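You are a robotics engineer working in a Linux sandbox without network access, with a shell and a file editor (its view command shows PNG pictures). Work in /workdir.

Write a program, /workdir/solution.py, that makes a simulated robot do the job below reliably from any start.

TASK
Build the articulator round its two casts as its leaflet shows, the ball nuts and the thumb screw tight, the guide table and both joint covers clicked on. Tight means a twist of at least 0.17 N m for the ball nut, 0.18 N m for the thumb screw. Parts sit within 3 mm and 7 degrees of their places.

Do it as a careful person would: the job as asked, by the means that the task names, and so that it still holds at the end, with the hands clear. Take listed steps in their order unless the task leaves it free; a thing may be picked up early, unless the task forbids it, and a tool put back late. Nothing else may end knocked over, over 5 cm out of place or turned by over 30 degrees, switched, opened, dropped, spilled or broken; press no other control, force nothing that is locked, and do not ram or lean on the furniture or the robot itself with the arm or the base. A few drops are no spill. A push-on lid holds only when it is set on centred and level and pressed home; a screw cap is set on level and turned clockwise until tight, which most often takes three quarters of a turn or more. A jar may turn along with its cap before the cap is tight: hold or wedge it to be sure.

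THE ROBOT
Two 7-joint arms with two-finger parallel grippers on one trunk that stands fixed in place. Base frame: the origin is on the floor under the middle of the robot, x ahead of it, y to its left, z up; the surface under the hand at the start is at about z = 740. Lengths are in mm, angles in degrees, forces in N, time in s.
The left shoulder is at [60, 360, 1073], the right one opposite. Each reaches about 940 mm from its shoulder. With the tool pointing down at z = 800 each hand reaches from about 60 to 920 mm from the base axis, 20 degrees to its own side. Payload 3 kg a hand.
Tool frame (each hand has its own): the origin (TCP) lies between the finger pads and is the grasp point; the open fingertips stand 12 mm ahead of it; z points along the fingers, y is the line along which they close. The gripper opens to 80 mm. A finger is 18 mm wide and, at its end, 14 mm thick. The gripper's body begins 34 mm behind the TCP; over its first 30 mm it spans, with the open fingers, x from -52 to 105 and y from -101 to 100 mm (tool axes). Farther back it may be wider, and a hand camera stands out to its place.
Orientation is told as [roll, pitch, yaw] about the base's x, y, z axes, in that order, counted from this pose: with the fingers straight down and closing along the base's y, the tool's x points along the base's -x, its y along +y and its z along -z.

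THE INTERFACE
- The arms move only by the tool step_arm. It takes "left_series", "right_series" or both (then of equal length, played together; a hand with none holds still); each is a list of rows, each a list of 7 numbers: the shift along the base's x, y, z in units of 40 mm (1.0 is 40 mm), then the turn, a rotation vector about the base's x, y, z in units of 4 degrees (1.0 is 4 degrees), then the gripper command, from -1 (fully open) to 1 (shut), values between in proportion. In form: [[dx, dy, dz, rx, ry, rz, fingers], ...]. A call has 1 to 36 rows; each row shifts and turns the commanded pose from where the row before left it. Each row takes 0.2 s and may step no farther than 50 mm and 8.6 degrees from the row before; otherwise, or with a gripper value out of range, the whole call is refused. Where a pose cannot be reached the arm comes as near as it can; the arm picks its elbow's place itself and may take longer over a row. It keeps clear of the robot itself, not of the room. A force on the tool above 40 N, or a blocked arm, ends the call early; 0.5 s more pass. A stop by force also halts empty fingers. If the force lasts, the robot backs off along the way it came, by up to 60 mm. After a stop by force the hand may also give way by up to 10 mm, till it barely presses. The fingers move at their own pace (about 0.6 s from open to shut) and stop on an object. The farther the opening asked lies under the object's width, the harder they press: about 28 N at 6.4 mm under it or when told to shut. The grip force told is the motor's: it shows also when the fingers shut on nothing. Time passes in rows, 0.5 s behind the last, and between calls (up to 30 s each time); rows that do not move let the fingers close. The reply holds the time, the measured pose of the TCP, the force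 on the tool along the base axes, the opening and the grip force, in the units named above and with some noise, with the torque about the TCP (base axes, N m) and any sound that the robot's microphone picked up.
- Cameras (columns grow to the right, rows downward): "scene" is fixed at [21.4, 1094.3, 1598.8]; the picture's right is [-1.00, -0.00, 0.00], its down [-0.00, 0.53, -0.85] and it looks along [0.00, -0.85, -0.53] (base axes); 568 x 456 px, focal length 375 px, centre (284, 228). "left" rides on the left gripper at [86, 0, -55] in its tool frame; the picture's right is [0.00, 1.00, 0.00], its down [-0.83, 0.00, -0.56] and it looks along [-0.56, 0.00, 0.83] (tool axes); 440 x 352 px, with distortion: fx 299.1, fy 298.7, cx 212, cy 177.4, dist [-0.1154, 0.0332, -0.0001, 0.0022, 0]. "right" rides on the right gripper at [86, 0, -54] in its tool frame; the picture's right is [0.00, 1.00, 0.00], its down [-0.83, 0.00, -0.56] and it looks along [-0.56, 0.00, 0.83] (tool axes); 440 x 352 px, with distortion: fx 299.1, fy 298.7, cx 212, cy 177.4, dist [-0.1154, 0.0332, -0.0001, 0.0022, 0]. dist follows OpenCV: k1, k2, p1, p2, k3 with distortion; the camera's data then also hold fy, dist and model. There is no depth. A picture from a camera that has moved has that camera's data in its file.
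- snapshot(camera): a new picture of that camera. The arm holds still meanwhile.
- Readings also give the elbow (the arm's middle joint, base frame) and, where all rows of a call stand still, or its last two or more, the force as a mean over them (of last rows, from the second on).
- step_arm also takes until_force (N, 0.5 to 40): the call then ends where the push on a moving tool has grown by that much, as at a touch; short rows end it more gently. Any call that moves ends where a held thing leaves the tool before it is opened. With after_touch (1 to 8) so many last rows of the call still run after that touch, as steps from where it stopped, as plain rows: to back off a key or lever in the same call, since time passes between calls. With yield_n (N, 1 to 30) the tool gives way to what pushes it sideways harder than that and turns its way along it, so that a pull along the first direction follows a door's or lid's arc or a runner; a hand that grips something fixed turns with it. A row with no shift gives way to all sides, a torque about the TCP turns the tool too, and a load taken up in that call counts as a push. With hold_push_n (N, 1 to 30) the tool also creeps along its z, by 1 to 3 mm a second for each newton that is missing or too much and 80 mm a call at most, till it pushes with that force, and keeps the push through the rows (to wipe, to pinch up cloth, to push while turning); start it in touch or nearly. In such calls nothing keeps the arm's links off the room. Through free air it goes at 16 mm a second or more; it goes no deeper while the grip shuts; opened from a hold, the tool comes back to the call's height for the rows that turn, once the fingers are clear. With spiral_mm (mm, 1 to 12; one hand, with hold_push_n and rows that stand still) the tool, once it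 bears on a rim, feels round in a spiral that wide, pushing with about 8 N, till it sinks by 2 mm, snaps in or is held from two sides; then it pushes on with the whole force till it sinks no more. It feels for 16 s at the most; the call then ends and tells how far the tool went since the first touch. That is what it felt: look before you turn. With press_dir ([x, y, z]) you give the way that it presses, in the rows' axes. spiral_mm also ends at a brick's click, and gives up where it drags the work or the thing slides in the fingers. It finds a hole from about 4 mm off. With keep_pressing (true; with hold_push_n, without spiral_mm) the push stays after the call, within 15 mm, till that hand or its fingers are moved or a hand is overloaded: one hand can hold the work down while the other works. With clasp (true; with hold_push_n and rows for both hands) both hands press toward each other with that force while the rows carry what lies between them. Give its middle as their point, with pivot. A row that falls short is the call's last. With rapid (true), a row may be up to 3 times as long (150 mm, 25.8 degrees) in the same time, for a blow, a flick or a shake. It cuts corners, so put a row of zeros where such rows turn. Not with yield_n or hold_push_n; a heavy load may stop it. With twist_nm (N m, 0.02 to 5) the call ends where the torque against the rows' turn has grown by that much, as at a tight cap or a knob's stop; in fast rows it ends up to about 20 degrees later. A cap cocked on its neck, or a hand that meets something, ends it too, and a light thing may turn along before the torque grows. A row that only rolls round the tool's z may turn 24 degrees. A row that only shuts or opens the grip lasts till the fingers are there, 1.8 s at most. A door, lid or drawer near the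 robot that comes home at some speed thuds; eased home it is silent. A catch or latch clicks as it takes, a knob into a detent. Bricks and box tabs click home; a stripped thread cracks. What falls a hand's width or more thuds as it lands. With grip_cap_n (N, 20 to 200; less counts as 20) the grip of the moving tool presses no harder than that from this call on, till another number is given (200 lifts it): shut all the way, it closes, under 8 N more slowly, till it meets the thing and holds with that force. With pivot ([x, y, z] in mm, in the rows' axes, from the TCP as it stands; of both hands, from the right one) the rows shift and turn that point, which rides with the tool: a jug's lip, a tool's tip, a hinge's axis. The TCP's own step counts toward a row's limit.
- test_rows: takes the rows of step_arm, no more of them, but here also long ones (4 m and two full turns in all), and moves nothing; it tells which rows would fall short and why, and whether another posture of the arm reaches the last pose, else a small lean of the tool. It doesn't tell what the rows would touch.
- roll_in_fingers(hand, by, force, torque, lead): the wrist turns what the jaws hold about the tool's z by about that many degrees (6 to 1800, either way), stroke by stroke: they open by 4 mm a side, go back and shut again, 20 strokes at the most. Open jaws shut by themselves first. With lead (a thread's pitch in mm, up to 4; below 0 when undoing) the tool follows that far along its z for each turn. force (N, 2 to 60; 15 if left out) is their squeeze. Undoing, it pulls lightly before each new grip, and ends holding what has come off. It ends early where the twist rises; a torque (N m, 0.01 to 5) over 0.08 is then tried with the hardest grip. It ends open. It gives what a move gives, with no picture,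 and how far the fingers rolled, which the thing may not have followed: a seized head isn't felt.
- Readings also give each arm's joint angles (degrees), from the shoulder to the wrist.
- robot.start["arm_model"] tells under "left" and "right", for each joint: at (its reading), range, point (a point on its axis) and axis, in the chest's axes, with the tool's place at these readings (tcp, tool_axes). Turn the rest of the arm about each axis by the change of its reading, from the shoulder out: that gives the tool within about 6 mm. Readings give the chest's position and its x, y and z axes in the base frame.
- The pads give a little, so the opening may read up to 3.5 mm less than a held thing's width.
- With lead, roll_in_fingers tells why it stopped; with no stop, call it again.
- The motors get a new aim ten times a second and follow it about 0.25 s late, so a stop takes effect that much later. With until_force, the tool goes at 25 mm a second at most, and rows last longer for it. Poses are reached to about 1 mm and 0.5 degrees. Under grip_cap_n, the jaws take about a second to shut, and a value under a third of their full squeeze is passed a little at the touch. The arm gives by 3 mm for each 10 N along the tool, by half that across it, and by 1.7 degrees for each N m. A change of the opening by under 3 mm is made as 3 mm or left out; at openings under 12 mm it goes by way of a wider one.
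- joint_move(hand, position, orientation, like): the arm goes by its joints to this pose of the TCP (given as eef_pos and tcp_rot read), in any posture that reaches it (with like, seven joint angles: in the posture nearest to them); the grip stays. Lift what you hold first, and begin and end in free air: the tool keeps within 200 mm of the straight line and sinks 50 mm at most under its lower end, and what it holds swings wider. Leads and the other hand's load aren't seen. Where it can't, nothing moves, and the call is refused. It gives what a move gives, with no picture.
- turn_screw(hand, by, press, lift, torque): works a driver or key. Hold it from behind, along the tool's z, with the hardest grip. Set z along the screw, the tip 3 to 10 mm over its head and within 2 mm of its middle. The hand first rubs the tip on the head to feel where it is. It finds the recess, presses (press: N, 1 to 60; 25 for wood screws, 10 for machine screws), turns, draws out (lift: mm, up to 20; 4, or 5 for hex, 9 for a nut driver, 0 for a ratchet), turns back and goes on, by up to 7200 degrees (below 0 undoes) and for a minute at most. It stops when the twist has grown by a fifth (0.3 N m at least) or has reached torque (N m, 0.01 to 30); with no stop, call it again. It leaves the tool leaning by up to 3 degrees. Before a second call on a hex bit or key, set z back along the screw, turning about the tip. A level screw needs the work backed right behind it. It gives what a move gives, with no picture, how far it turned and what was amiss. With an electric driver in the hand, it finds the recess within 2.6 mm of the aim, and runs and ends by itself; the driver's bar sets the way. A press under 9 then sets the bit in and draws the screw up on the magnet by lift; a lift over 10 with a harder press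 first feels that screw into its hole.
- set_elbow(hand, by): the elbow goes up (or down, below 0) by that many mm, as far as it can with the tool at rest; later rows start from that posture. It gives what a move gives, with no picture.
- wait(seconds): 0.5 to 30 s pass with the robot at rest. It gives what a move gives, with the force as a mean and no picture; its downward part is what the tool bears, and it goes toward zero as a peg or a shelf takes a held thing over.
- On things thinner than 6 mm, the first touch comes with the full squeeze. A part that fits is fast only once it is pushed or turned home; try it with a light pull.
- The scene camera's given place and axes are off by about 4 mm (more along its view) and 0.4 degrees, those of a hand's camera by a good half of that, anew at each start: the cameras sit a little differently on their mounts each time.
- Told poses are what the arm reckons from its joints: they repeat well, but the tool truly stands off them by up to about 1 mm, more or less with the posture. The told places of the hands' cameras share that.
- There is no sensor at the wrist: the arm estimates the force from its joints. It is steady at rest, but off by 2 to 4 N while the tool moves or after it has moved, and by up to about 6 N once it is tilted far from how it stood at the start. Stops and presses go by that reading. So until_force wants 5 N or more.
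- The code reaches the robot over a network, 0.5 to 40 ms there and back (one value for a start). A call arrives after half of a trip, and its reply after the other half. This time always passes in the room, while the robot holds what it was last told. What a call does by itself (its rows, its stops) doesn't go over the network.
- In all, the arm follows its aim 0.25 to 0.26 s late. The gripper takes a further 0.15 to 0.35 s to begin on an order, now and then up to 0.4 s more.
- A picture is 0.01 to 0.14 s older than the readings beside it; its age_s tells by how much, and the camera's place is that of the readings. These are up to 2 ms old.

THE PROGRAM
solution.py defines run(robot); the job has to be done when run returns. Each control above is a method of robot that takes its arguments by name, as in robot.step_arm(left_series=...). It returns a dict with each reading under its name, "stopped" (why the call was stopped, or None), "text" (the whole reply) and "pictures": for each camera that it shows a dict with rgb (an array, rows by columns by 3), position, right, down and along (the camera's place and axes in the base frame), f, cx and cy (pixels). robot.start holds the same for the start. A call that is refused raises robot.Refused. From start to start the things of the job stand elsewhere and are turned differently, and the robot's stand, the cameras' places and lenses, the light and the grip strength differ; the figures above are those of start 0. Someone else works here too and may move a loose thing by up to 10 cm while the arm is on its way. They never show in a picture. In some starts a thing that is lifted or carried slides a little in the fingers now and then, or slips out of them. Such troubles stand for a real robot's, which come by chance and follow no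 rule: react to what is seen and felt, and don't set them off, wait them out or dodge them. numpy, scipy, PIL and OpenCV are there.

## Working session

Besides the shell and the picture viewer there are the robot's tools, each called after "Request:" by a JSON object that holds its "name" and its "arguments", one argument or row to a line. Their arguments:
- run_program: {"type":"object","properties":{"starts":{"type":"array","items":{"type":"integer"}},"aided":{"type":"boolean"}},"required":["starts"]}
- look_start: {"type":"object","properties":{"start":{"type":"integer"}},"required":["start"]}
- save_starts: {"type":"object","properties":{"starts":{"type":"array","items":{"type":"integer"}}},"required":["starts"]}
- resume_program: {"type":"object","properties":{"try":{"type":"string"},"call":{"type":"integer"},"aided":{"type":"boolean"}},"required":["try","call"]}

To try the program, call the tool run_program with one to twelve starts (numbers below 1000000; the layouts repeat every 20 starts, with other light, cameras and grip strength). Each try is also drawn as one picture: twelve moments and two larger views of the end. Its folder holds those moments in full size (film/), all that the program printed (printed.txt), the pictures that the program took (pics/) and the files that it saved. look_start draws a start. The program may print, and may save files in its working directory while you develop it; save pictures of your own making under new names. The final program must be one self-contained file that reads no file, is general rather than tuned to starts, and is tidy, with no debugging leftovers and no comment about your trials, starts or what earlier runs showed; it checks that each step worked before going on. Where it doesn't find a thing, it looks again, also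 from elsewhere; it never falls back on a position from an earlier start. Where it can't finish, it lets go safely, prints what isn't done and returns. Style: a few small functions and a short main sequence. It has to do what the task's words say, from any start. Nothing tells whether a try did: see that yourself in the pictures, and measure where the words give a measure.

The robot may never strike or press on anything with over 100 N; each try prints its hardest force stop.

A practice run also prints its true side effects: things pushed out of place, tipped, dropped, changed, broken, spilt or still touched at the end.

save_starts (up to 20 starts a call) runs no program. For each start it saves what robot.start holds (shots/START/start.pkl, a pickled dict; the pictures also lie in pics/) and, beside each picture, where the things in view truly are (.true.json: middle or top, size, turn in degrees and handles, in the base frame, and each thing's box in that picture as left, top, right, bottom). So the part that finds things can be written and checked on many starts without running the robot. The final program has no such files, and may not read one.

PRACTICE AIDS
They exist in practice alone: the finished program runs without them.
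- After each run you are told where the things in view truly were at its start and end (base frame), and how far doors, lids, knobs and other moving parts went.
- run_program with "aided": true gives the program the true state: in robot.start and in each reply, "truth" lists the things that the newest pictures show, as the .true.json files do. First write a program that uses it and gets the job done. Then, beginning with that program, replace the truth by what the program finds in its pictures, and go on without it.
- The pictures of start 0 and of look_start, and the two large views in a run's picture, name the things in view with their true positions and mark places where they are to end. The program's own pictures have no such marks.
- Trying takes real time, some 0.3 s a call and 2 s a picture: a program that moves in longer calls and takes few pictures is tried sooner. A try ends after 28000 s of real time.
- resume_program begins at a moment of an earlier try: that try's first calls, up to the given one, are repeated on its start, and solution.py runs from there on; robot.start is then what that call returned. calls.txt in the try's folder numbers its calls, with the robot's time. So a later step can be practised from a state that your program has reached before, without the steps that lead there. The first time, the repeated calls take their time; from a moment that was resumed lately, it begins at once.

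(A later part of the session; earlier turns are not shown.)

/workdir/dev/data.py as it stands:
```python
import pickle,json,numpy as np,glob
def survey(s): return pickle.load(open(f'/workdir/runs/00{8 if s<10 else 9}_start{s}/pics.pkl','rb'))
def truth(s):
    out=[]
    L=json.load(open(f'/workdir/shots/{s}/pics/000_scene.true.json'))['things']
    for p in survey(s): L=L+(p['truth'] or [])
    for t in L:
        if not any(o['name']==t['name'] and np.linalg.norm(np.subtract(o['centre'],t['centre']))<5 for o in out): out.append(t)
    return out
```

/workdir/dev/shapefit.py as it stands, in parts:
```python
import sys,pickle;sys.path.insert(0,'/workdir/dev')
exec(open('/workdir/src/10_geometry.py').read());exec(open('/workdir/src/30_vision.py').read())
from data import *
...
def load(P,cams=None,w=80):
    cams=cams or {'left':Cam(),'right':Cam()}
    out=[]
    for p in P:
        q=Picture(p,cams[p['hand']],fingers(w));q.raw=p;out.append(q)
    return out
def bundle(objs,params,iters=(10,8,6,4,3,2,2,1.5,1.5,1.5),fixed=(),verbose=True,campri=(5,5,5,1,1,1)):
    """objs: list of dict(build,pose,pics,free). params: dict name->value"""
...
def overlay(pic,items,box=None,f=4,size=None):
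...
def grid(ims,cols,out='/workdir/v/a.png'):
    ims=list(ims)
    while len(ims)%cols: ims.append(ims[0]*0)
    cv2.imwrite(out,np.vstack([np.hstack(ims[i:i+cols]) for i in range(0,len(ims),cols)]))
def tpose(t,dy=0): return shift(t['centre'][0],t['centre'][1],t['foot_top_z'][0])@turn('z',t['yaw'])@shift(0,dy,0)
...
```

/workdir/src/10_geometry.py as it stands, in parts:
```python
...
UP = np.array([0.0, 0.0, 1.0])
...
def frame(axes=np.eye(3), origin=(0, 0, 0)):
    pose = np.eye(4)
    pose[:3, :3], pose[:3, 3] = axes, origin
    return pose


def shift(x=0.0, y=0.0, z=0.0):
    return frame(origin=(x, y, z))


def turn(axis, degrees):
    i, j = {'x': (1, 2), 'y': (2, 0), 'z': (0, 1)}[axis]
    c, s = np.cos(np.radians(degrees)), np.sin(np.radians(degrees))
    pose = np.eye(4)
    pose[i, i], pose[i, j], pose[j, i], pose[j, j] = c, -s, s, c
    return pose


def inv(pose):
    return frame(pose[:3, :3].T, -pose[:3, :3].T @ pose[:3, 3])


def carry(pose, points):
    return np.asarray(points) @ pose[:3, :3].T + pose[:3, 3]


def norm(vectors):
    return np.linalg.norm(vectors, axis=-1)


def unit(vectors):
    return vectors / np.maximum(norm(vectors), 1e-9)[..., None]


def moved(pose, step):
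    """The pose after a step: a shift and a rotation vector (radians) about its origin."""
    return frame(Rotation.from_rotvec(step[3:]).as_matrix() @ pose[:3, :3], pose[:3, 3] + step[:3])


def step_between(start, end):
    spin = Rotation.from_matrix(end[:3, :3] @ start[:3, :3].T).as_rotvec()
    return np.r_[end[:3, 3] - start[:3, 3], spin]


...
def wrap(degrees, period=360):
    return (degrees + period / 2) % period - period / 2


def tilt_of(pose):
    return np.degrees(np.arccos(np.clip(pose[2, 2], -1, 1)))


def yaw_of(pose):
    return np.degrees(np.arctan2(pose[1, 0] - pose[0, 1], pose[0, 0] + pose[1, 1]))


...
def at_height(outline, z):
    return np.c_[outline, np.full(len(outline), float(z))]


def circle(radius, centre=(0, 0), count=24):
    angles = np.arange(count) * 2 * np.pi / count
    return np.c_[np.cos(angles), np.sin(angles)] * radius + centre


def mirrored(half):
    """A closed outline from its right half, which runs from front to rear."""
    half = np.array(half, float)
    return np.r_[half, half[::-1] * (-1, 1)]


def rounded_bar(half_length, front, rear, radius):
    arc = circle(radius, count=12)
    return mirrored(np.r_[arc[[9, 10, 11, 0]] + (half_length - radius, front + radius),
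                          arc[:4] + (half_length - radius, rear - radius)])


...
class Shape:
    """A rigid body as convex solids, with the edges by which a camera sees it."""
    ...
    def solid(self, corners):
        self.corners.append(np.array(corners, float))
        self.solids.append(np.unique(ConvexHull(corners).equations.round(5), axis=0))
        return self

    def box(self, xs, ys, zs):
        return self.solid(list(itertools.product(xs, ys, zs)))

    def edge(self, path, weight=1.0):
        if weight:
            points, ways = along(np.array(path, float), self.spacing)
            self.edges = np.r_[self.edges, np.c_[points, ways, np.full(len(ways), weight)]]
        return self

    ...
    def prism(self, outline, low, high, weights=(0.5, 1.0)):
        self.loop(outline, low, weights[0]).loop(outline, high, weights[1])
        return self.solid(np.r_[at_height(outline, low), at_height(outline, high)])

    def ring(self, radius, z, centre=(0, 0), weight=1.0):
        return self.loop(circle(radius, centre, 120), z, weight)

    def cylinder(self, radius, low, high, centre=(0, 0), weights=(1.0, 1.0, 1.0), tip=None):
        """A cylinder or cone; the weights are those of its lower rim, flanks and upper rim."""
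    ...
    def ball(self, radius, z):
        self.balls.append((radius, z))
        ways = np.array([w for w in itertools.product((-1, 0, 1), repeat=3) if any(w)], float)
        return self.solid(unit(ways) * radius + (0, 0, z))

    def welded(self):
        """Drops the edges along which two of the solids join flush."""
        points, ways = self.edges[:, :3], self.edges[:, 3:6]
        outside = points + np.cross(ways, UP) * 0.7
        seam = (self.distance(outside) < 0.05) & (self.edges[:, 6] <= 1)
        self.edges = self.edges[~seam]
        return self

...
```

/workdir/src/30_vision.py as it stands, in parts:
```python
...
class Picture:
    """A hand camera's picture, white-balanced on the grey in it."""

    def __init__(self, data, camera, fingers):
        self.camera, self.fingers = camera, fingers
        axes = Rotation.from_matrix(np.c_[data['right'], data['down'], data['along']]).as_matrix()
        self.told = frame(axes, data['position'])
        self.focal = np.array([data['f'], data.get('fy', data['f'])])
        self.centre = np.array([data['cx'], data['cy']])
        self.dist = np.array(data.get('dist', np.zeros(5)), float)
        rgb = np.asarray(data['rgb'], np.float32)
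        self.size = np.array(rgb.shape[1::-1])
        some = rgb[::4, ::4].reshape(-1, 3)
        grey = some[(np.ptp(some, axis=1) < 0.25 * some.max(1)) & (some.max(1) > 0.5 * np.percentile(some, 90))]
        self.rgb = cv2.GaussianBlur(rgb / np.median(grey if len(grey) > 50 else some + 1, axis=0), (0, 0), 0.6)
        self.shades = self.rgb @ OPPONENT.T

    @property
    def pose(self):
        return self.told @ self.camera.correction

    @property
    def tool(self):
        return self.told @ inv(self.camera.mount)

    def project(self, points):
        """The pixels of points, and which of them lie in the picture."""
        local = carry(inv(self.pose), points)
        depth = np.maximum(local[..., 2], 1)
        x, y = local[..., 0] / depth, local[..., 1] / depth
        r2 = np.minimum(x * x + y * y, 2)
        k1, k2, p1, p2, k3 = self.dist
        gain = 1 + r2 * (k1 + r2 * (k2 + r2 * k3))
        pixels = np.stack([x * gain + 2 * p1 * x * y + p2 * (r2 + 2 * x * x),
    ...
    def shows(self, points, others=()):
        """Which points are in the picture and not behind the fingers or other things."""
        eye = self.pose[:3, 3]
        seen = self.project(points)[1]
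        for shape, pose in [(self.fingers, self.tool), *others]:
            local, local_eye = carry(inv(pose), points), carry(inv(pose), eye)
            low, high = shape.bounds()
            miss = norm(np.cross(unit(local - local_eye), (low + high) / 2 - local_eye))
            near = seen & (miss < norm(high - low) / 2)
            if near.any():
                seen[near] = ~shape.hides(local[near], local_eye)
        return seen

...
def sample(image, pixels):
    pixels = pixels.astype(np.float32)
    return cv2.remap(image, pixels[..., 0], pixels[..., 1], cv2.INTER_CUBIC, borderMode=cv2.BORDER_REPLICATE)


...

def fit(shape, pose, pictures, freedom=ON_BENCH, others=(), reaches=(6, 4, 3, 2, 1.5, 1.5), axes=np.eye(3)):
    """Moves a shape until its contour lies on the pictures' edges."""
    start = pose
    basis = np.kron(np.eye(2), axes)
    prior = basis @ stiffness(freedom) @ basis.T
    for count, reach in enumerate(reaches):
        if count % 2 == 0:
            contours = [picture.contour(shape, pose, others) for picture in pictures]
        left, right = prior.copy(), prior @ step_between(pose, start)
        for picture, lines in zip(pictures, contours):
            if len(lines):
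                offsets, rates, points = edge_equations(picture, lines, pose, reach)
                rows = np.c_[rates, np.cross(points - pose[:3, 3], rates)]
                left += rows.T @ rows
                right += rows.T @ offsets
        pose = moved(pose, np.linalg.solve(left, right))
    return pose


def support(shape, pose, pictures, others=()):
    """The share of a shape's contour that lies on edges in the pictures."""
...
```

View /workdir/v/a.png

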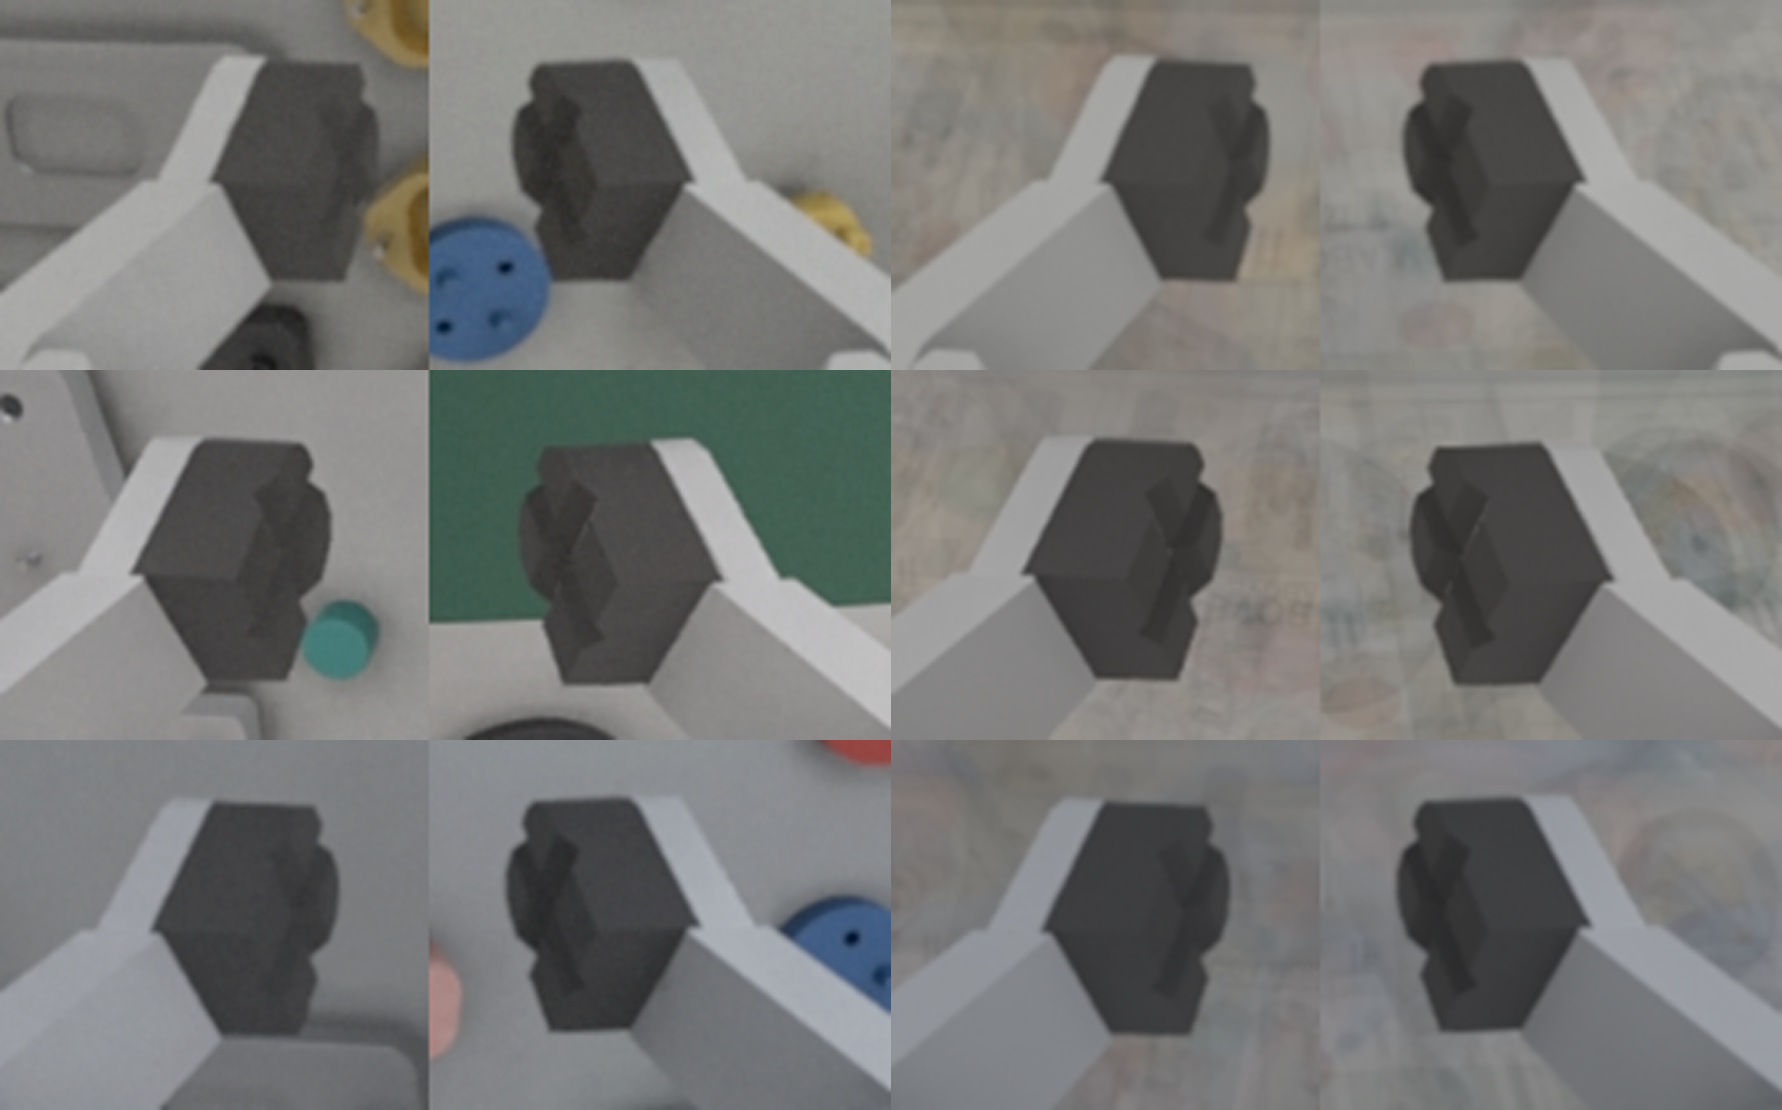

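```bash
cd /workdir && cat > src/20_parts.py <<'E'


# ---------------------------------------------------------------- the parts' shapes
# A part's axes are those it has when built in: z up from its underside, y toward the posts.

POSTS = [(-55, 60), (55, 60)]
FRONT_HOLE = (0, -72)
FRAME_PEGS = [(0, -16), (0, 16)]
CAST_PEGS = [(-14, 0), (14, 0)]
CAST_BASE = mirrored([(1, -30.5), (19.7, -24.8), (29, -8.4), (34.3, 20.2), (29.9, 28.8)])


def drilled(shape, radius, z, centres, weight=2):
    for centre in centres:
        shape.ring(radius, z, centre, weight)
    return shape


def pegged(shape, z):
    for centre in CAST_PEGS:
        shape.cylinder(4.3, z, z + 5.4, centre, (0.4, 1, 1), tip=2.85)
    return shape


def toothed(shape, low, high):
    arch = mirrored([(0, -22), (11, -19), (20, -8), (27, 21)])
    for pair in (0, 1, 2, 4, 5, 6):
        shape.prism(np.r_[circle(4.5, arch[pair], 6), circle(4.5, arch[pair + 1], 6)], low, high, (0, 0))
    return shape


def lower_frame_shape():
    nose = mirrored([(11, -89.7), (17.2, -88), (21.8, -82), (36, -19.5), (36, 50)])
    shape = Shape(2).prism(rounded_bar(69, 44.8, 75, 5.2), 0, 16.4).prism(nose, 0, 16.4).welded()
    for post, peg in zip(POSTS, FRAME_PEGS):
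        shape.cylinder(2.8, 16.4, 102, post, (0, 0.7, 0.5)).cylinder(2.8, 16.4, 21.7, peg, (0.3, 0.3, 0.3), tip=2.5)
    return drilled(shape, 4.4, 16.4, [FRONT_HOLE])


def upper_frame_shape():
    nose = mirrored([(7, -87.5), (14.5, -84), (17.7, -76), (22.2, 50)])
    shape = Shape(2).prism(rounded_bar(69, 45.8, 73.8, 5.3), 0, 9.7).prism(nose, 0, 9.7).welded()
    return drilled(drilled(shape, 4.4, 9.7, [FRONT_HOLE, (0, 0)]), 6.4, 9.7, POSTS)


def crossbar_shape():
    return drilled(Shape(2).prism(rounded_bar(67.1, -11.1, 11.1, 7.4), 0, 9.8), 3.9, 9.8, [(-55, 0), (55, 0)])


def lower_plate_shape():
    return pegged(drilled(Shape().cylinder(28.7, 0, 8.6), 3.2, 8.6, FRAME_PEGS), 8.6)


def upper_plate_shape():
    return drilled(Shape().cylinder(28.7, 0, 8.6), 4.6, 8.6, CAST_PEGS + [(0, 0)])


def lower_cast_shape():
    return toothed(Shape().cylinder(27.4, 0, 11, weights=(1, 0.5, 0)).prism(CAST_BASE, 11, 22.4, (1, 0.6)), 22, 33.5)


def upper_cast_shape():
    shape = Shape().cylinder(27.7, 23.9, 32.3).prism(CAST_BASE, 10.9, 22.6, (0.4, 1))
    return toothed(pegged(shape, 32.3), 0.5, 11)


def wax_shape():
    outer = np.array([(0, -27.2), (7, -26.2), (14, -23.4), (22.1, -17), (26.5, -10), (29.2, -2), (33.2, 10), (35.3, 25.7)])
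    inner = np.array([(0, -13.9), (3.5, -13.6), (7, -12.7), (10, -9.5), (12.1, -5), (14.2, 1), (16.1, 12), (18.8, 27.3)])
    shape = Shape()
    for side in ((1, 1), (-1, 1)):
        for path, z in itertools.product((outer, inner), (0, 8.7)):
            shape.edge(at_height(path * side, z))
        shape.edge(at_height(np.array([outer[-1], inner[-1]]) * side, 5.6))
        for k in range(len(outer) - 1):
            shape.prism(np.r_[outer[k:k + 2], inner[k:k + 2]] * side, 0, 8.7, (0, 0))
    return shape


def guide_shape():
    return Shape().cylinder(14.9, 9.5, 18.6).cylinder(4, 0, 9.5, weights=(0, 0, 0))


def pillar_shape():
    return Shape().cylinder(8.5, 0, 65.7).ring(4.1, 65.7, weight=0.5)


def nut_shape():
    return Shape().cylinder(12.4, 0, 10.6).ball(5.5, 17.9)


def pin_shape():
    return Shape().cylinder(7.4, 105, 119.2).cylinder(2.9, 0, 105, weights=(0, 0.5, 0))


def screw_shape():
    shape = Shape().cylinder(13.9, 25.2, 36).cylinder(7, 18, 25.2, weights=(0.3, 0.3, 0))
    return shape.cylinder(3, 0.9, 18, weights=(0.3, 1, 0.3))


def cover_shape():
    return Shape().cylinder(12, 0, 12.9)
E
cat > dev/calall.py <<'E'
from shapefit import *
exec(open('/workdir/src/20_parts.py').read())
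SH={'lower articulator frame':lower_frame_shape(),'upper articulator frame':upper_frame_shape(),'articulator crossbar':crossbar_shape(),'lower mounting plate':lower_plate_shape(),'upper mounting plate':upper_plate_shape(),'mounted lower cast':lower_cast_shape(),'mounted upper cast':upper_cast_shape(),'wax bite record':wax_shape(),'ball nut':nut_shape(),'joint cover':cover_shape(),'incisal guide table':guide_shape()}
DY={'lower articulator frame':7.5,'upper articulator frame':6.5}
if __name__=='__main__':
    out={}
    for s in range(20):
        for h in ('left','right'):
            P=load([p for p in survey(s) if p['hand']==h])
            objs=[dict(build=(lambda p,n=t['name']:SH[n]),pose=tpose(t,DY.get(t['name'],0)),pics=P) for t in truth(s) if t['name'] in SH and t['tilt']==0 and t['foot_top_z'][0]==740 and 'wax' not in t['name'] and 'lower cast' not in t['name']]
            bundle(objs,{},iters=(10,8,6,4,3,2,1.5,1.5),verbose=False)
            M=np.mean([inv(frame(p.raw['pose'][1],p.raw['pose'][0]))@p.told for p in P],0)
            out[s,h]=P[0].camera.correction,M; d=step_between(np.eye(4),P[0].camera.correction)
            print(s,h,d[:3].round(2),np.degrees(d[3:]).round(2),M[:3,3].round(2),round(np.mean([o['rms'] for o in objs]),2),flush=True)
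    pickle.dump(out,open('dev/calall.pkl','wb'))
E
time python dev/calall.py
```

```text
0 left [-0.65 -3.09 -0.23] [-0.28  0.08  0.01] [ 85.31  -0.39 -54.5 ] 0.18
0 right [ 0.67 -1.03  1.74] [-0.18 -0.14 -0.15] [ 85.67   0.22 -55.55] 0.18
1 left [-2.88  1.47  0.75] [ 0.08 -0.06 -0.13] [ 86.04  -0.17 -54.31] 0.19
1 right [ 0.43 -0.99  2.67] [ 0.08  0.13 -0.08] [ 85.72  -0.14 -55.46] 0.19
2 left [-2.88 -2.03 -2.37] [-0.22  0.03  0.04] [ 85.25  -0.16 -54.6 ] 0.19
2 right [ 1.18 -0.61  3.45] [-0.01  0.15  0.31] [ 85.77   0.27 -55.57] 0.2
3 left [0.64 0.39 0.83] [-0.05  0.05 -0.09] [ 8.521e+01  8.000e-02 -5.451e+01] 0.19
3 right [-2.33 -0.61 -4.24] [ 0.05 -0.18  0.1 ] [ 85.77   0.25 -55.23] 0.19
4 left [-1.25  0.26  5.41] [-0.11  0.17 -0.01] [ 85.49   0.18 -54.52] 0.18
4 right [0.74 0.33 7.07] [0.12 0.02 0.06] [ 86.03   0.13 -55.26] 0.18
5 left [-3.01 -1.15 -1.97] [-0.12 -0.11 -0.06] [ 85.23  -0.23 -54.6 ] 0.18
5 right [-0.64  1.19  4.06] [-0.1  -0.18 -0.2 ] [ 85.66   0.31 -55.53] 0.19
6 left [-1.26 -0.95 -1.22] [-0.1   0.32 -0.42] [ 85.21  -0.12 -54.61] 0.2
6 right [-1.61  0.51 -0.6 ] [-0.04 -0.11 -0.15] [ 85.82   0.38 -55.62] 0.19
7 left [-1.15  0.8   0.46] [-0.07  0.4  -0.06] [ 85.65  -0.55 -54.53] 0.18
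7 right [ 2.   -0.2   0.93] [-0.01 -0.26  0.16] [ 8.552e+01 -2.000e-02 -5.557e+01] 0.16
8 left [-0.17  0.16  4.56] [-0.16 -0.12 -0.07] [ 85.94   0.24 -54.42] 0.19
8 right [ 0.76 -0.6   1.11] [-0.01  0.03  0.12] [ 85.88  -0.22 -55.39] 0.18
9 left [-0.88  3.22 -1.04] [-0.08  0.03  0.  ] [ 85.99   0.44 -54.17] 0.19
9 right [-0.74 -1.85  3.92] [ 0.01 -0.01  0.13] [ 86.08   0.09 -55.39] 0.19
10 left [ 0.82 -0.02  2.14] [ 0.16  0.2  -0.12] [ 85.31   0.23 -54.52] 0.18
10 right [0.49 1.06 0.6 ] [-0.08 -0.1   0.31] [ 85.95   0.28 -55.34] 0.19
11 left [-1.49 -1.65 -2.01] [-0.09  0.13 -0.27] [ 8.530e+01 -5.000e-02 -5.458e+01] 0.19
11 right [ 1.93 -0.7  -3.85] [-0.04 -0.06 -0.21] [ 85.8    0.25 -55.31] 0.19
12 left [ 0.64 -0.16  0.58] [-0.34  0.1  -0.13] [ 85.27  -0.15 -54.54] 0.19
12 right [ 2.97 -2.36  0.67] [-0.19  0.11  0.02] [ 85.75   0.19 -55.4 ] 0.18
13 left [ 0.43  1.53 -0.88] [-0.4   0.19 -0.15] [ 8.520e+01  8.000e-02 -5.459e+01] 0.18
13 right [0.33 0.23 1.66] [-0.01  0.    0.39] [ 85.99   0.38 -55.44] 0.18
14 left [-0.02  0.08  3.57] [-0.41  0.18 -0.17] [ 85.68  -0.37 -54.37] 0.19
14 right [ 0.3  -2.39 -4.62] [-0.18  0.07 -0.08] [ 85.51   0.09 -55.54] 0.19
15 left [0.64 1.81 2.85] [-0.14 -0.01  0.02] [ 8.529e+01 -7.000e-02 -5.459e+01] 0.19
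15 right [ 0.77 -1.02 -4.55] [ 0.02 -0.13 -0.09] [ 85.85   0.33 -55.29] 0.19
16 left [ 2.06 -2.09  0.01] [-0.15 -0.19  0.28] [ 85.96  -0.11 -54.36] 0.17
16 right [-1.75 -1.16  1.53] [-0.05  0.16 -0.  ] [ 85.59  -0.31 -55.42] 0.18
17 left [-0.75  0.18  1.04] [-0.14  0.12 -0.17] [ 86.07  -0.25 -54.31] 0.19
17 right [-0.98  1.98  6.54] [-0.1   0.15  0.1 ] [ 85.68  -0.27 -55.42] 0.18
18 left [-0.37  0.39  0.98] [-0.12 -0.13  0.08] [ 86.04   0.   -54.42] 0.18
18 right [ 1.63  0.64 -1.74] [-0.01 -0.08  0.1 ] [ 85.74  -0.26 -55.43] 0.18
19 left [ 2.32 -0.35  0.98] [-0.13 -0.09 -0.  ] [ 85.34   0.34 -54.59] 0.18
19 right [ 0.63  1.93 -0.85] [ 0.15 -0.08  0.12] [ 86.01   0.19 -55.36] 0.18
real	1m5.978s
user	2m8.045s
sys	0m0.296s
```

```bash
cd /workdir && python - <<'E'
import sys;sys.path.insert(0,'/workdir/dev')
from calall import *
np.set_printoptions(suppress=True,linewidth=200)
for s in (1,2):
    P=load([p for p in survey(s) if p['hand']=='right'])
    for p in P:
        M=inv(frame(p.raw['pose'][1],p.raw['pose'][0]))@p.told
        d=step_between(Cam().mount,M); print(s,p.raw['pose'][0],d[:3].round(2),np.degrees(d[3:]).round(2),p.raw['age_s'])
print({k:v for k,v in p.raw.items() if k not in('rgb','truth')})
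E
```

```text
1 [ 435.3 -429.2  969.2] [ 0.45 -0.21 -0.59] [ 0.01 -0.1   0.09] 0.037
1 [ 433.8 -271.7  968.3] [ 0.66 -0.41 -0.58] [-0.11 -0.03  0.13] 0.021
1 [ 434.7 -109.6  969.2] [ 0.27 -0.36 -0.33] [-0.03 -0.08  0.04] 0.037
1 [ 658.8 -109.3  980.5] [ 0.02 -0.19 -0.29] [-0.06 -0.04  0.08] 0.044
1 [ 658.2 -269.2  978.9] [ 0.07 -0.36 -0.44] [-0.01 -0.08  0.14] 0.042
1 [ 659.3 -430.4  979.2] [ 0.21 -0.03 -0.73] [ 0.02 -0.02  0.15] 0.023
1 [557.9  66.  895.5] [-0.32  0.16 -0.6 ] [-0.04 -0.04  0.13] 0.029
1 [437.4  20.9 899.8] [-0.2  -0.3  -0.28] [ 0.01 -0.09  0.12] 0.043
1 [587.2  20.8 865.5] [ 0.47 -0.11 -0.3 ] [-0.08 -0.09  0.11] 0.024
1 [573.5 -27.6 894.1] [ 0.31 -0.1  -0.6 ] [ 0.08 -0.02  0.13] 0.02
1 [622.2  21.  896.2] [ 0.49  0.34 -0.35] [0.   0.04 0.07] 0.033
2 [ 435.  -430.   968.9] [ 0.49  0.39 -0.57] [-0.02  0.12  0.03] 0.13
2 [ 434.6 -269.2  968.7] [ 0.79  0.5  -0.75] [0.01 0.03 0.04] 0.113
2 [ 435.3 -111.4  969.8] [ 0.45  0.2  -0.25] [-0.09  0.1   0.05] 0.126
2 [ 657.8 -109.8  979.4] [ 0.19  0.58 -0.27] [-0.03  0.03  0.05] 0.106
2 [ 658.4 -269.1  979.6] [ 0.41  0.38 -0.81] [-0.01  0.04 -0.04] 0.131
2 [ 659.9 -429.4  979.8] [ 0.38  0.69 -0.71] [-0.03  0.06  0.02] 0.11
2 [562.  -31.1 895.5] [ 0.2   0.1  -0.65] [0.04 0.02 0.03] 0.115
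2 [442.9 -73.7 899.7] [-0.24  0.21 -0.51] [ 0.    0.08 -0.04] 0.132
2 [591.4 -75.5 864.8] [ 0.26  0.62 -0.4 ] [0.03 0.06 0.  ] 0.121
2 [ 579.6 -122.9  896.1] [-0.18 -0.35 -0.55] [-0.06  0.03  0.04] 0.11
2 [627.6 -74.9 894.6] [ 0.2  -0.35 -0.75] [ 0.   -0.03  0.05] 0.133
{'position': array([713.2, -74.6, 950.5]), 'right': array([-0.0027, -1.    ,  0.0016]), 'down': array([-0.8275,  0.0032,  0.5615]), 'along': array([-0.5615,  0.0001, -0.8275]), 'f': 299.1, 'cx': 212.0, 'cy': 177.4, 'fy': 298.7, 'dist': array([-0.1154,  0.0332, -0.0001,  0.0022,  0.    ]), 'model': 'radial', 'age_s': 0.133, 'tag': 'cal', 'hand': 'right', 'pose': (array([627.6, -74.9, 894.6]), array([[ 0.99999695, -0.00174837,  0.00174228],
       [-0.00174533, -0.99999695, -0.00174837],
       [ 0.00174533,  0.00174533, -0.99999695]]))}
```

```bash
cd /workdir && cat > dev/fing.py <<'E'
from calall import *
np.set_printoptions(suppress=True,linewidth=200)
C=pickle.load(open('dev/calall.pkl','rb'))
def pads(p):
    s=Shape(1)
    for k in (-1,1):
        q=lambda n:(p[n+'x'],k*(40+p[n+'y']),p[n+'z'])
        for a,b in ('AB','AC','CD','DE'):
            a,b=np.array(q(a)),np.array(q(b)); t=(np.arange(8)[:,None]+1.5)/10
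            s.edges=np.r_[s.edges,np.c_[a+(b-a)*t,np.tile(unit(b-a),(8,1)),np.ones(8)]]
    return s.box((-300,-299),(0,1),(0,1))
par={}
for n,v in dict(A=(8.7,10,11),B=(8.7,0.3,11),C=(8.7,10,-7),D=(-8.7,10,-7),E=(-8.7,0.5,-7)).items():
    for a,x in zip('xyz',v): par[n+a]=x
objs=[]
for (s,h),(corr,M) in C.items():
    raw=[p for p in survey(s) if p['hand']==h]
    d=dict(raw[0]);d['rgb']=np.median([p['rgb'] for p in raw],0)
    c=Cam();c.correction=corr
    pic=Picture(d,c,Shape().box((-300,-299),(0,1),(0,1)));pic.told=frame(Rotation.from_matrix(M[:3,:3]).as_matrix(),M[:3,3])
    objs.append(dict(build=pads,pose=np.eye(4),pics=[pic],free=(.7,.7,.7,.1,.1,.1)))
bundle(objs,par,iters=(8,8,8,8,6,5,4,3,2,2,2,2),fixed=[n+'x' for n in 'ABCDE'],verbose=False,campri=[1e-4]*6)
print({k:round(float(v),2) for k,v in par.items()})
D=np.array([o['pose'][:3,3] for o in objs]);print(D[::2].mean(0),D[1::2].mean(0),D.std(0),np.mean([o['rms'] for o in objs]))
grid([overlay(o['pics'][0],[(o['shape'],o['pose'])],box=(0,230,440,352),f=3.5) for o in objs[:3]],1)
E
python dev/fing.py
```

```text
{'Ax': 8.7, 'Ay': 9.45, 'Az': 9.9, 'Bx': 8.7, 'By': 0.33, 'Bz': 9.68, 'Cx': 8.7, 'Cy': 9.52, 'Cz': -4.24, 'Dx': -8.7, 'Dy': 8.31, 'Dz': -5.47, 'Ex': -8.7, 'Ey': 0.55, 'Ez': -5.24}
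[-0.07139168 -0.02788125 -0.0324927 ] [0.06607463 0.31219212 0.07198617] [0.28476064 0.35709316 0.45243049] 0.11866489599500751
```

View /workdir/v/a.png

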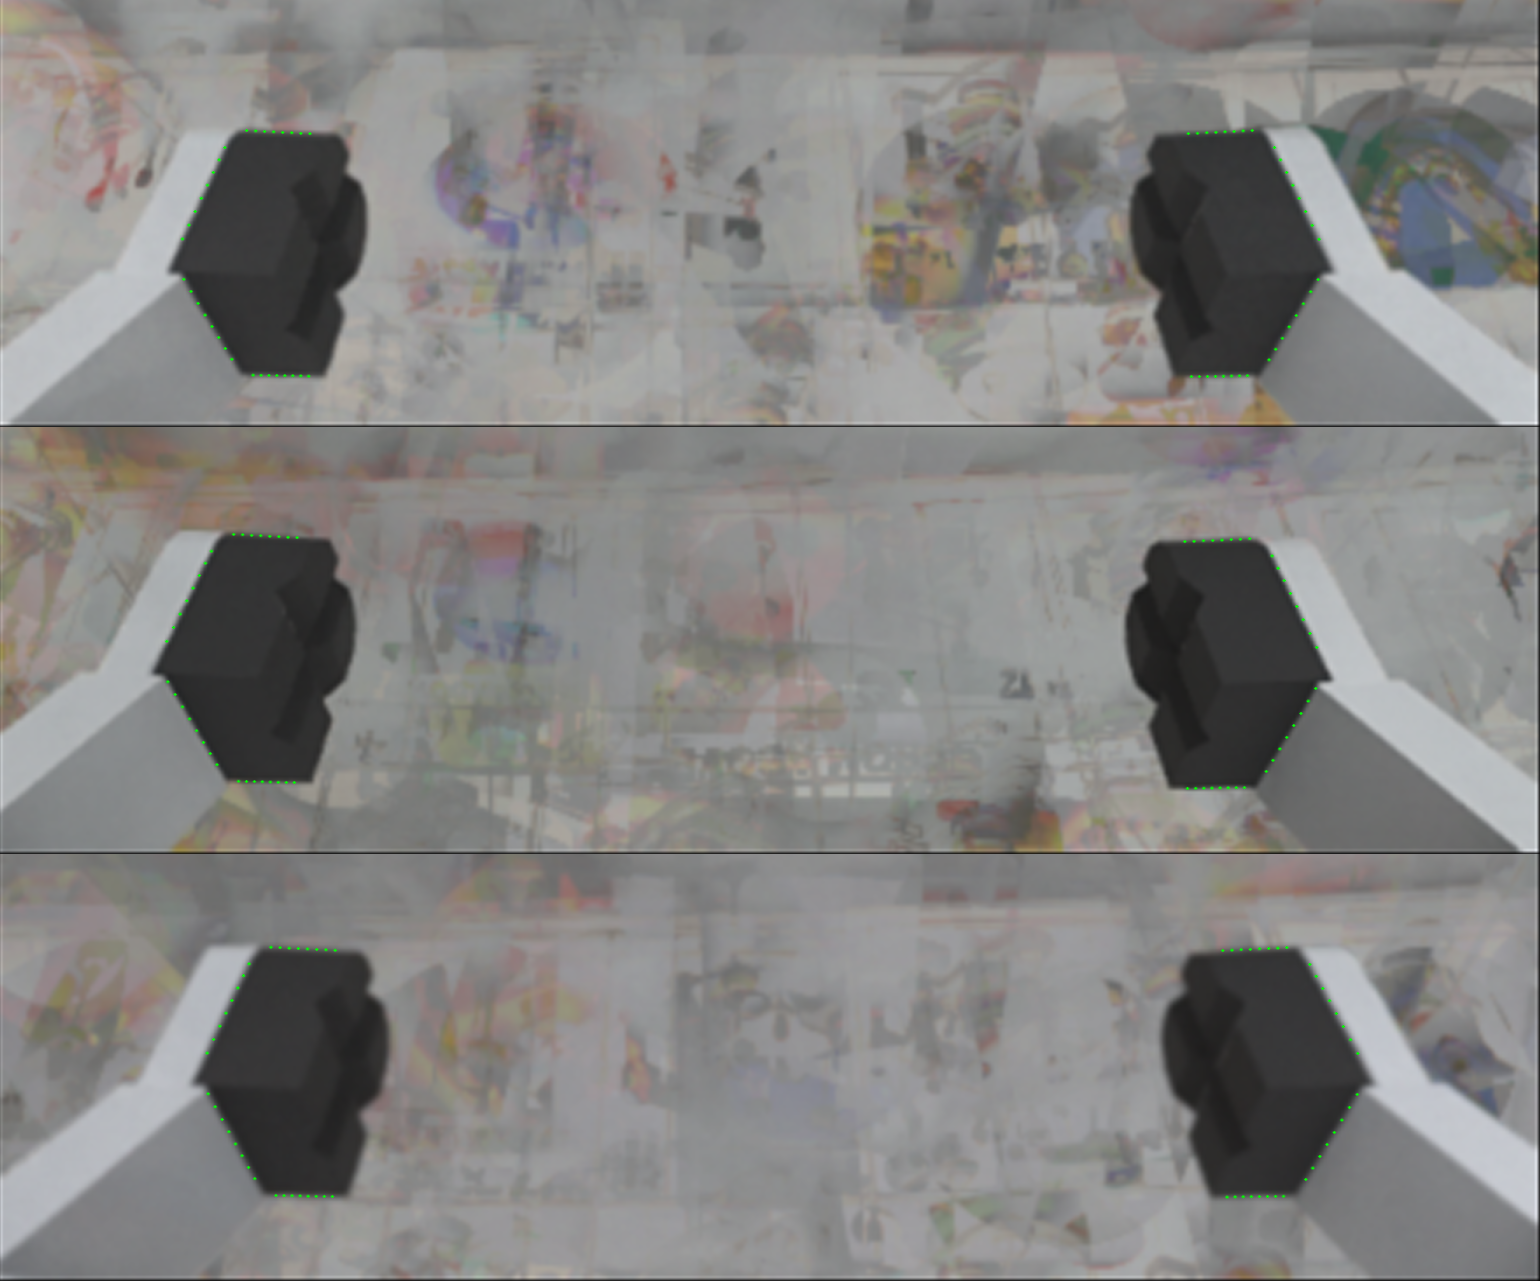

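```bash
cd /workdir && mkdir -p old && cp src/30_vision.py old/30_vision_v1.py && sed -i "s#/workdir/src/30_vision.py#/workdir/old/30_vision_v1.py#" dev/shapefit.py && python - <<'E'
s=open('src/30_vision.py').read()
s=s.replace('''    def __init__(self, data, camera, fingers):
        self.camera, self.fingers = camera, fingers
        axes = Rotation.from_matrix(np.c_[data['right'], data['down'], data['along']]).as_matrix()
        self.told = frame(axes, data['position'])
''','''    def __init__(self, data, tool, mount, fingers):
        self.tool, self.pose, self.fingers = tool, tool @ mount, fingers
''')
s=s.replace('''    @property
    def pose(self):
        return self.told @ self.camera.correction

    @property
    def tool(self):
        return self.told @ inv(self.camera.mount)

''','')
open('src/30_vision.py','w').write(s)
E
cat > src/40_arm.py <<'E'


# ---------------------------------------------------------------- the arms

DOWN = frame(np.diag([-1.0, 1.0, -1.0]))
WIDE = 80.0
FINGERTIP = 12.0


def finger_shape(opening):
    shape = Shape()
    for side in (-1, 1):
        shape.box((-10, 10), (side * (opening / 2 - 0.5), side * (opening / 2 + 15)), (-8, 11.5))
        shape.solid([(x, side * (opening / 2 + y), z) for x in (-12, 12) for y, z in ((6, -6), (17, -5), (14, -37), (28, -37))])
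    return shape


def pad_edges():
    """The dark finger pads' outline as the hand's camera sees it, with the gripper wide open."""
    shape = Shape(1)
    for side in ((1, 1, 1), (1, -1, 1)):
        for line in ([(8.7, 48.5, 9.88), (8.7, 41.2, 9.7)], [(8.7, 49.46, 8.5), (8.7, 49.51, -2.8)],
                     [(7, 49.4, -4.36), (-7, 48.43, -5.35)], [(-8.7, 47.5, -5.45), (-8.7, 41.3, -5.26)]):
            shape.edge(np.array(line) * side)
    return shape


def lean_of(pose):
    """The rotation vector that takes a tool from pointing straight down to its direction."""
    axis = np.cross(-UP, pose[:3, 2])
    return unit(axis) * np.arctan2(norm(axis), -pose[2, 2])


def heading_of(pose):
    return yaw_of(moved(pose, np.r_[0, 0, 0, -lean_of(pose)]) @ DOWN)


def tool_pose(origin, heading, lean=(0, 0, 0)):
    return moved(turn('z', heading) @ DOWN, np.r_[origin, lean])


class Arm:
    def __init__(self, robot, side):
        self.robot, self.side, self.sign = robot, side, 1 if side == 'left' else -1
        self.reply, self.opening = robot.start, WIDE
        self.aim = self.pose
        self.shoulder = np.add(robot.start['chest position'], robot.start['arm_model'][side]['point'][0])
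        data = robot.start['pictures'][side]
        axes = Rotation.from_matrix(np.c_[data['right'], data['down'], data['along']]).as_matrix()
        self.mount = inv(self.pose) @ frame(axes, data['position'])

    def reading(self, name):
        return np.array(self.reply[f'{self.side}_{name}'])

    @property
    def pose(self):
        axes = Rotation.from_euler('xyz', self.reading('tcp_rot'), degrees=True).as_matrix()
        return frame(axes, self.reading('eef_pos')) @ DOWN

    def look(self):
        data = self.robot.snapshot(camera=self.side)['pictures'][self.side]
        return Picture(data, self.pose, self.mount, finger_shape(self.reading('grip_width')))

    def calibrate(self, picture):
        """Finds how the camera sits on its mount from where it sees the open finger pads."""
        pads = pad_edges()
        steps = np.array(list(itertools.product(np.arange(-7, 7.1, 0.5), np.arange(-7, 7.1, 0.5), range(-14, 15))))
        points = carry(picture.tool, pads.edges[::2, :3]) + (steps @ picture.pose[:3, :3].T)[:, None]
        slope = norm(np.stack(np.gradient(cv2.GaussianBlur(picture.shades[..., 0], (0, 0), 1)), -1))
        best = np.sqrt(sample(slope, picture.project(points)[0]).clip(0)).sum(1).argmax()
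        seen = moved(picture.tool, np.r_[picture.pose[:3, :3] @ steps[best], 0, 0, 0])
        seen = fit(pads, seen, [picture], (9, 9, 9, 0.01, 0.01, 1), axes=picture.pose[:3, :3])
        self.mount = inv(seen) @ picture.pose
        return support(pads, seen, [picture])

    def heading(self, pose):
        """The tool's heading, counted through the turns that the wrist allows."""
        out = pose[:3, 3] - 207 * pose[:3, 2] - self.shoulder
        middle = np.degrees(np.arctan2(out[1], out[0])) - 45 * self.sign
        return middle + wrap(heading_of(pose) - middle)

    def line(self, start, end, stride=45.0):
        """The poses from start to end, a row apart and slowing down at both ends."""
        first, last = (np.r_[pose[:3, 3], self.heading(pose), lean_of(pose)] for pose in (start, end))
        change = last - first
        rows = max(norm(change[:3]) / stride, (abs(change[3]) + np.degrees(norm(change[4:]))) / 8.3)
        pace = np.r_[0.4, np.ones(int(rows)), 0.45, 0.15]
        states = first + np.outer(np.cumsum(pace) / pace.sum(), change)
        return [tool_pose(state[:3], state[3], state[4:]) for state in states]

    def follow(self, poses, **options):
        """Moves through the poses, one a row. Returns why it stopped early, or None."""
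        for first in range(0, len(poses), 36):
            chunk = poses[first:first + 36]
            steps = [step_between(a, b) for a, b in zip([self.aim] + chunk, chunk)]
            rows = [np.r_[step[:3] / 40, np.degrees(step[3:]) / 4, 1 - 2 * self.opening / WIDE].tolist() for step in steps]
            self.reply = self.robot.step_arm(**{f'{self.side}_series': rows}, **options)
            self.aim = self.pose if 'now the measured' in self.reply['text'] else chunk[-1]
            if self.reply['stopped']:
                return self.reply['stopped']

    def move(self, *goals, stride=45.0, **options):
        legs = [self.line(start, end, stride) for start, end in zip((self.aim, *goals), goals)]
        return self.follow(sum(legs, []), **options)

    def set_fingers(self, opening, force=200):
        self.opening = float(np.clip(opening, 0, WIDE))
        self.follow([self.aim], grip_cap_n=force)
        return self.reading('grip_width')
E
python - <<'E'
s=open('/workdir/src/30_vision.py').read()
s=s.replace('''        for shape, pose in [(self.fingers, self.tool), *others]:''','''        for shape, pose in [(self.fingers, self.tool)] * bool(self.fingers) + list(others):''')
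open('/workdir/src/30_vision.py','w').write(s)
E
cat > dev/exp1.py <<'E'

import pickle,time
LOG=[]
class Spy:
    def __init__(s,r): s.r=r; s.start=r.start; s.Refused=r.Refused; s.n=0; s.truth=None
    def __getattr__(s,n):
        def f(**k):
            s.n+=1; r=getattr(s.r,n)(**k)
            if n=='snapshot': s.pic=r['pictures'][k['camera']]; s.truth=r.get('truth')
            else:
                extra=[l for l in r['text'].split('\n') if not l.startswith(('time','left_','right_','chest','right joints','left joints'))]
                if extra or r['stopped']: print('   #',s.n,n,extra,r['stopped'])
            return r
        return f
def look(a,tag):
    p=a.look(); LOG.append(dict(data=a.robot.pic,tool=a.pose,mount=a.mount,w=float(a.reading('grip_width')),tag=tag,truth=a.robot.truth)); pickle.dump(LOG,open('log.pkl','wb')); return p
def say(a,tag,ref=None):
    ref=a.aim if ref is None else ref
    print(f'  [{a.robot.n}]',tag,a.reply['time'],'d',(a.pose[:3,3]-ref[:3,3]).round(1),'F',a.reading('ft_force'),'T',a.reading('torque'),'w',a.reading('grip_width'),a.reading('gripper_force'))
def tpose(t,dy=0): return shift(t['centre'][0],t['centre'][1],t['foot_top_z'][0])@turn('z',t['yaw'])@shift(0,dy,0)
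def at_z(p,z): q=p.copy();q[2,3]=z;return q
def travel(a,goal,z=880):
    z=max(z,goal[2,3]); L=[at_z(a.aim,z)] if a.aim[2,3]<z-1 else []
    L.append(at_z(goal,z))
    if z>goal[2,3]+1: L.append(goal)
    a.move(*L)
def best(a,L): return min(L,key=lambda p:abs(a.heading(p)+20*a.sign))
def fmt(P): return f'{P[:3,3].round(2)} yaw {yaw_of(P):.1f} tilt {tilt_of(P):.1f}'
def pick(a,name,shape,P,grips,w,force=20,rnd=False,z=880,back=65):
    print('PICK',name); a.opening=min(80,w+20)
    if rnd: P=shift(*P[:3,3])
    g=min(grips,key=lambda g:abs(a.heading(P@g)+30*a.sign))
    travel(a,P@g@shift(z=-back),z); p=look(a,'pre '+name)
    P=fit(shape,P,[p],(30,30,.01,.01,.01,.01 if rnd else 30)); print('  seen',fmt(P),support(shape,P,[p]))
    a.move(P@g,stride=25); say(a,'at grip'); a.set_fingers(0,force); say(a,'closed')
    p=look(a,'closed '+name); Q=fit(shape,P,[p],(30,30,.01,.01,.01,.01 if rnd else 30)); print('  closed',fmt(Q),support(shape,Q,[p]),'in hand',fmt(g@inv(a.pose)@Q))
    return inv(a.pose)@Q,g
def place(a,name,shape,H,seats,depth,z=900,hover=12,force=8,over=4):
    goal=best(a,[S@inv(H) for S in seats]); goal=tool_pose(goal[:3,3],heading_of(goal)); 
    travel(a,shift(z=depth+hover)@goal,z); say(a,'hover'); p=look(a,'hover '+name)
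    Q=fit(shape,a.pose@H,[p],(3,3,3,3,3,3),axes=a.pose[:3,:3]); print('  held',fmt(inv(a.pose@H)@Q),support(shape,Q,[p]))
    a.move(shift(z=depth+3)@goal,stride=4); say(a,'near')
    a.move(shift(z=-over)@goal,stride=2 if depth<30 else 5,until_force=force); say(a,'down',goal)
    return goal
def release(a,name,w,F,by=10):
    a.set_fingers(w+by); say(a,'open'); a.move(shift(z=60)@a.aim,stride=25); look(a,'after '+name)
    for t in a.robot.truth:
        q=carry(inv(F),t['centre'])
        if abs(q[0])<60 and abs(q[1])<80: print('     ',t['name'],q.round(1),np.array(t['foot_top_z'])-740,t['yaw'],t['tilt'],{k:v for k,v in t.items() if k not in('name','centre','size','yaw','tilt','foot_top_z','box')})
def G(z,x=0,y=0,yaws=(90,-90)): return [shift(x,y,z)@turn('z',w)@DOWN for w in yaws]
def setup(robot):
    np.set_printoptions(suppress=True,linewidth=200)
    robot=Spy(robot); R,L=Arm(robot,'right'),Arm(robot,'left')
    for a,y in ((L,520),(R,-300)):
        a.move(tool_pose((400,y,1000),0)); p=look(a,'cal'); p.fingers=None; m=a.mount; print('cal',a.calibrate(p),step_between(np.eye(4),inv(m)@a.mount).round(3))
    return robot,R,L
def run(robot):
    robot,R,L=setup(robot); T={}
    for t in robot.start['truth']: T.setdefault(t['name'],[]).append(t)
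    F=tpose(T['lower articulator frame'][0],7.5); LF=lower_frame_shape(); P=[]
    for h in (-50,50):
        R.move(tool_pose(F[:3,3]+(0,0,150),h)); P.append(look(R,'frame'))
    F=fit(LF,F,P); print('frame',fmt(F),support(LF,F,P))
    S=lambda x,y,z,ys=(0,):[F@shift(x,y,z)@turn('z',w) for w in ys]
    allw=range(0,360,15)
    for name,shape,gr,w,seats,depth,rnd in [
      ('lower mounting plate',lower_plate_shape(),G(13.5),58,S(0,0,16.4,(0,180)),6,0),
      ('incisal guide table',guide_shape(),G(22.5,yaws=(0,)),30,S(0,-72,7,allw),9,1),
      ('mounted lower cast',lower_cast_shape(),G(19,y=5),64,S(0,0,25),6,0),
      ('wax bite record',wax_shape(),G(13,y=15),68,S(0,-.8,55),5,0),
      ('mounted upper cast',upper_cast_shape(),G(36),56,S(0,0,60),5,0),
      ('upper mounting plate',upper_plate_shape(),G(13.5),58,S(0,0,93,(0,180)),6,0)]:
        H,g=pick(R,name,shape,tpose(T[name][0]),gr,w,200 if rnd else 20,rnd)
        goal=place(R,name,shape,H,seats,depth)
        if rnd:
            for f in (15,30):
                R.follow([R.aim]*5,hold_push_n=f); say(R,f'push {f}',goal)
        release(R,name,w,F)
    print('mounts',R.mount.tolist(),L.mount.tolist(),F.tolist())
E
cat src/[1-4]*.py dev/exp1.py > solution.py; python -c "import solution"; python - <<'E'
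import sys;sys.path.insert(0,'/workdir/dev')
from data import *
for t in truth(4): print(t['name'],t['centre'],t['yaw'],t['tilt'])
E
```

```text
lower articulator frame [581.0, -52.0, 791.0] -94.0 0
articulator pillar [680.0, -227.0, 799.0] -94.0 0
articulator pillar [677.0, -277.0, 799.0] -94.0 0
articulator crossbar [661.0, 125.0, 745.0] -87.0 0
lower mounting plate [727.0, -106.0, 747.0] -133.0 0
mounted lower cast [585.0, -194.0, 757.0] -74.0 0
wax bite record [430.0, 10.0, 744.0] 138.0 0
mounted upper cast [571.0, -293.0, 759.0] -97.0 0
upper mounting plate [481.0, -297.0, 745.0] -141.0 0
upper articulator frame [541.0, 161.0, 745.0] -90.0 0
incisal pin [673.0, -325.0, 804.0] -94.0 1
ball nut [281.0, 144.0, 752.0] 43.0 0
ball nut [437.0, -89.0, 752.0] -42.0 0
incisal guide table [692.0, 188.0, 749.0] -126.0 0
thumb screw [768.0, 130.0, 758.0] -33.0 180
joint cover [403.0, 123.0, 747.0] 119.0 0
joint cover [477.0, -161.0, 747.0] 93.0 0
```

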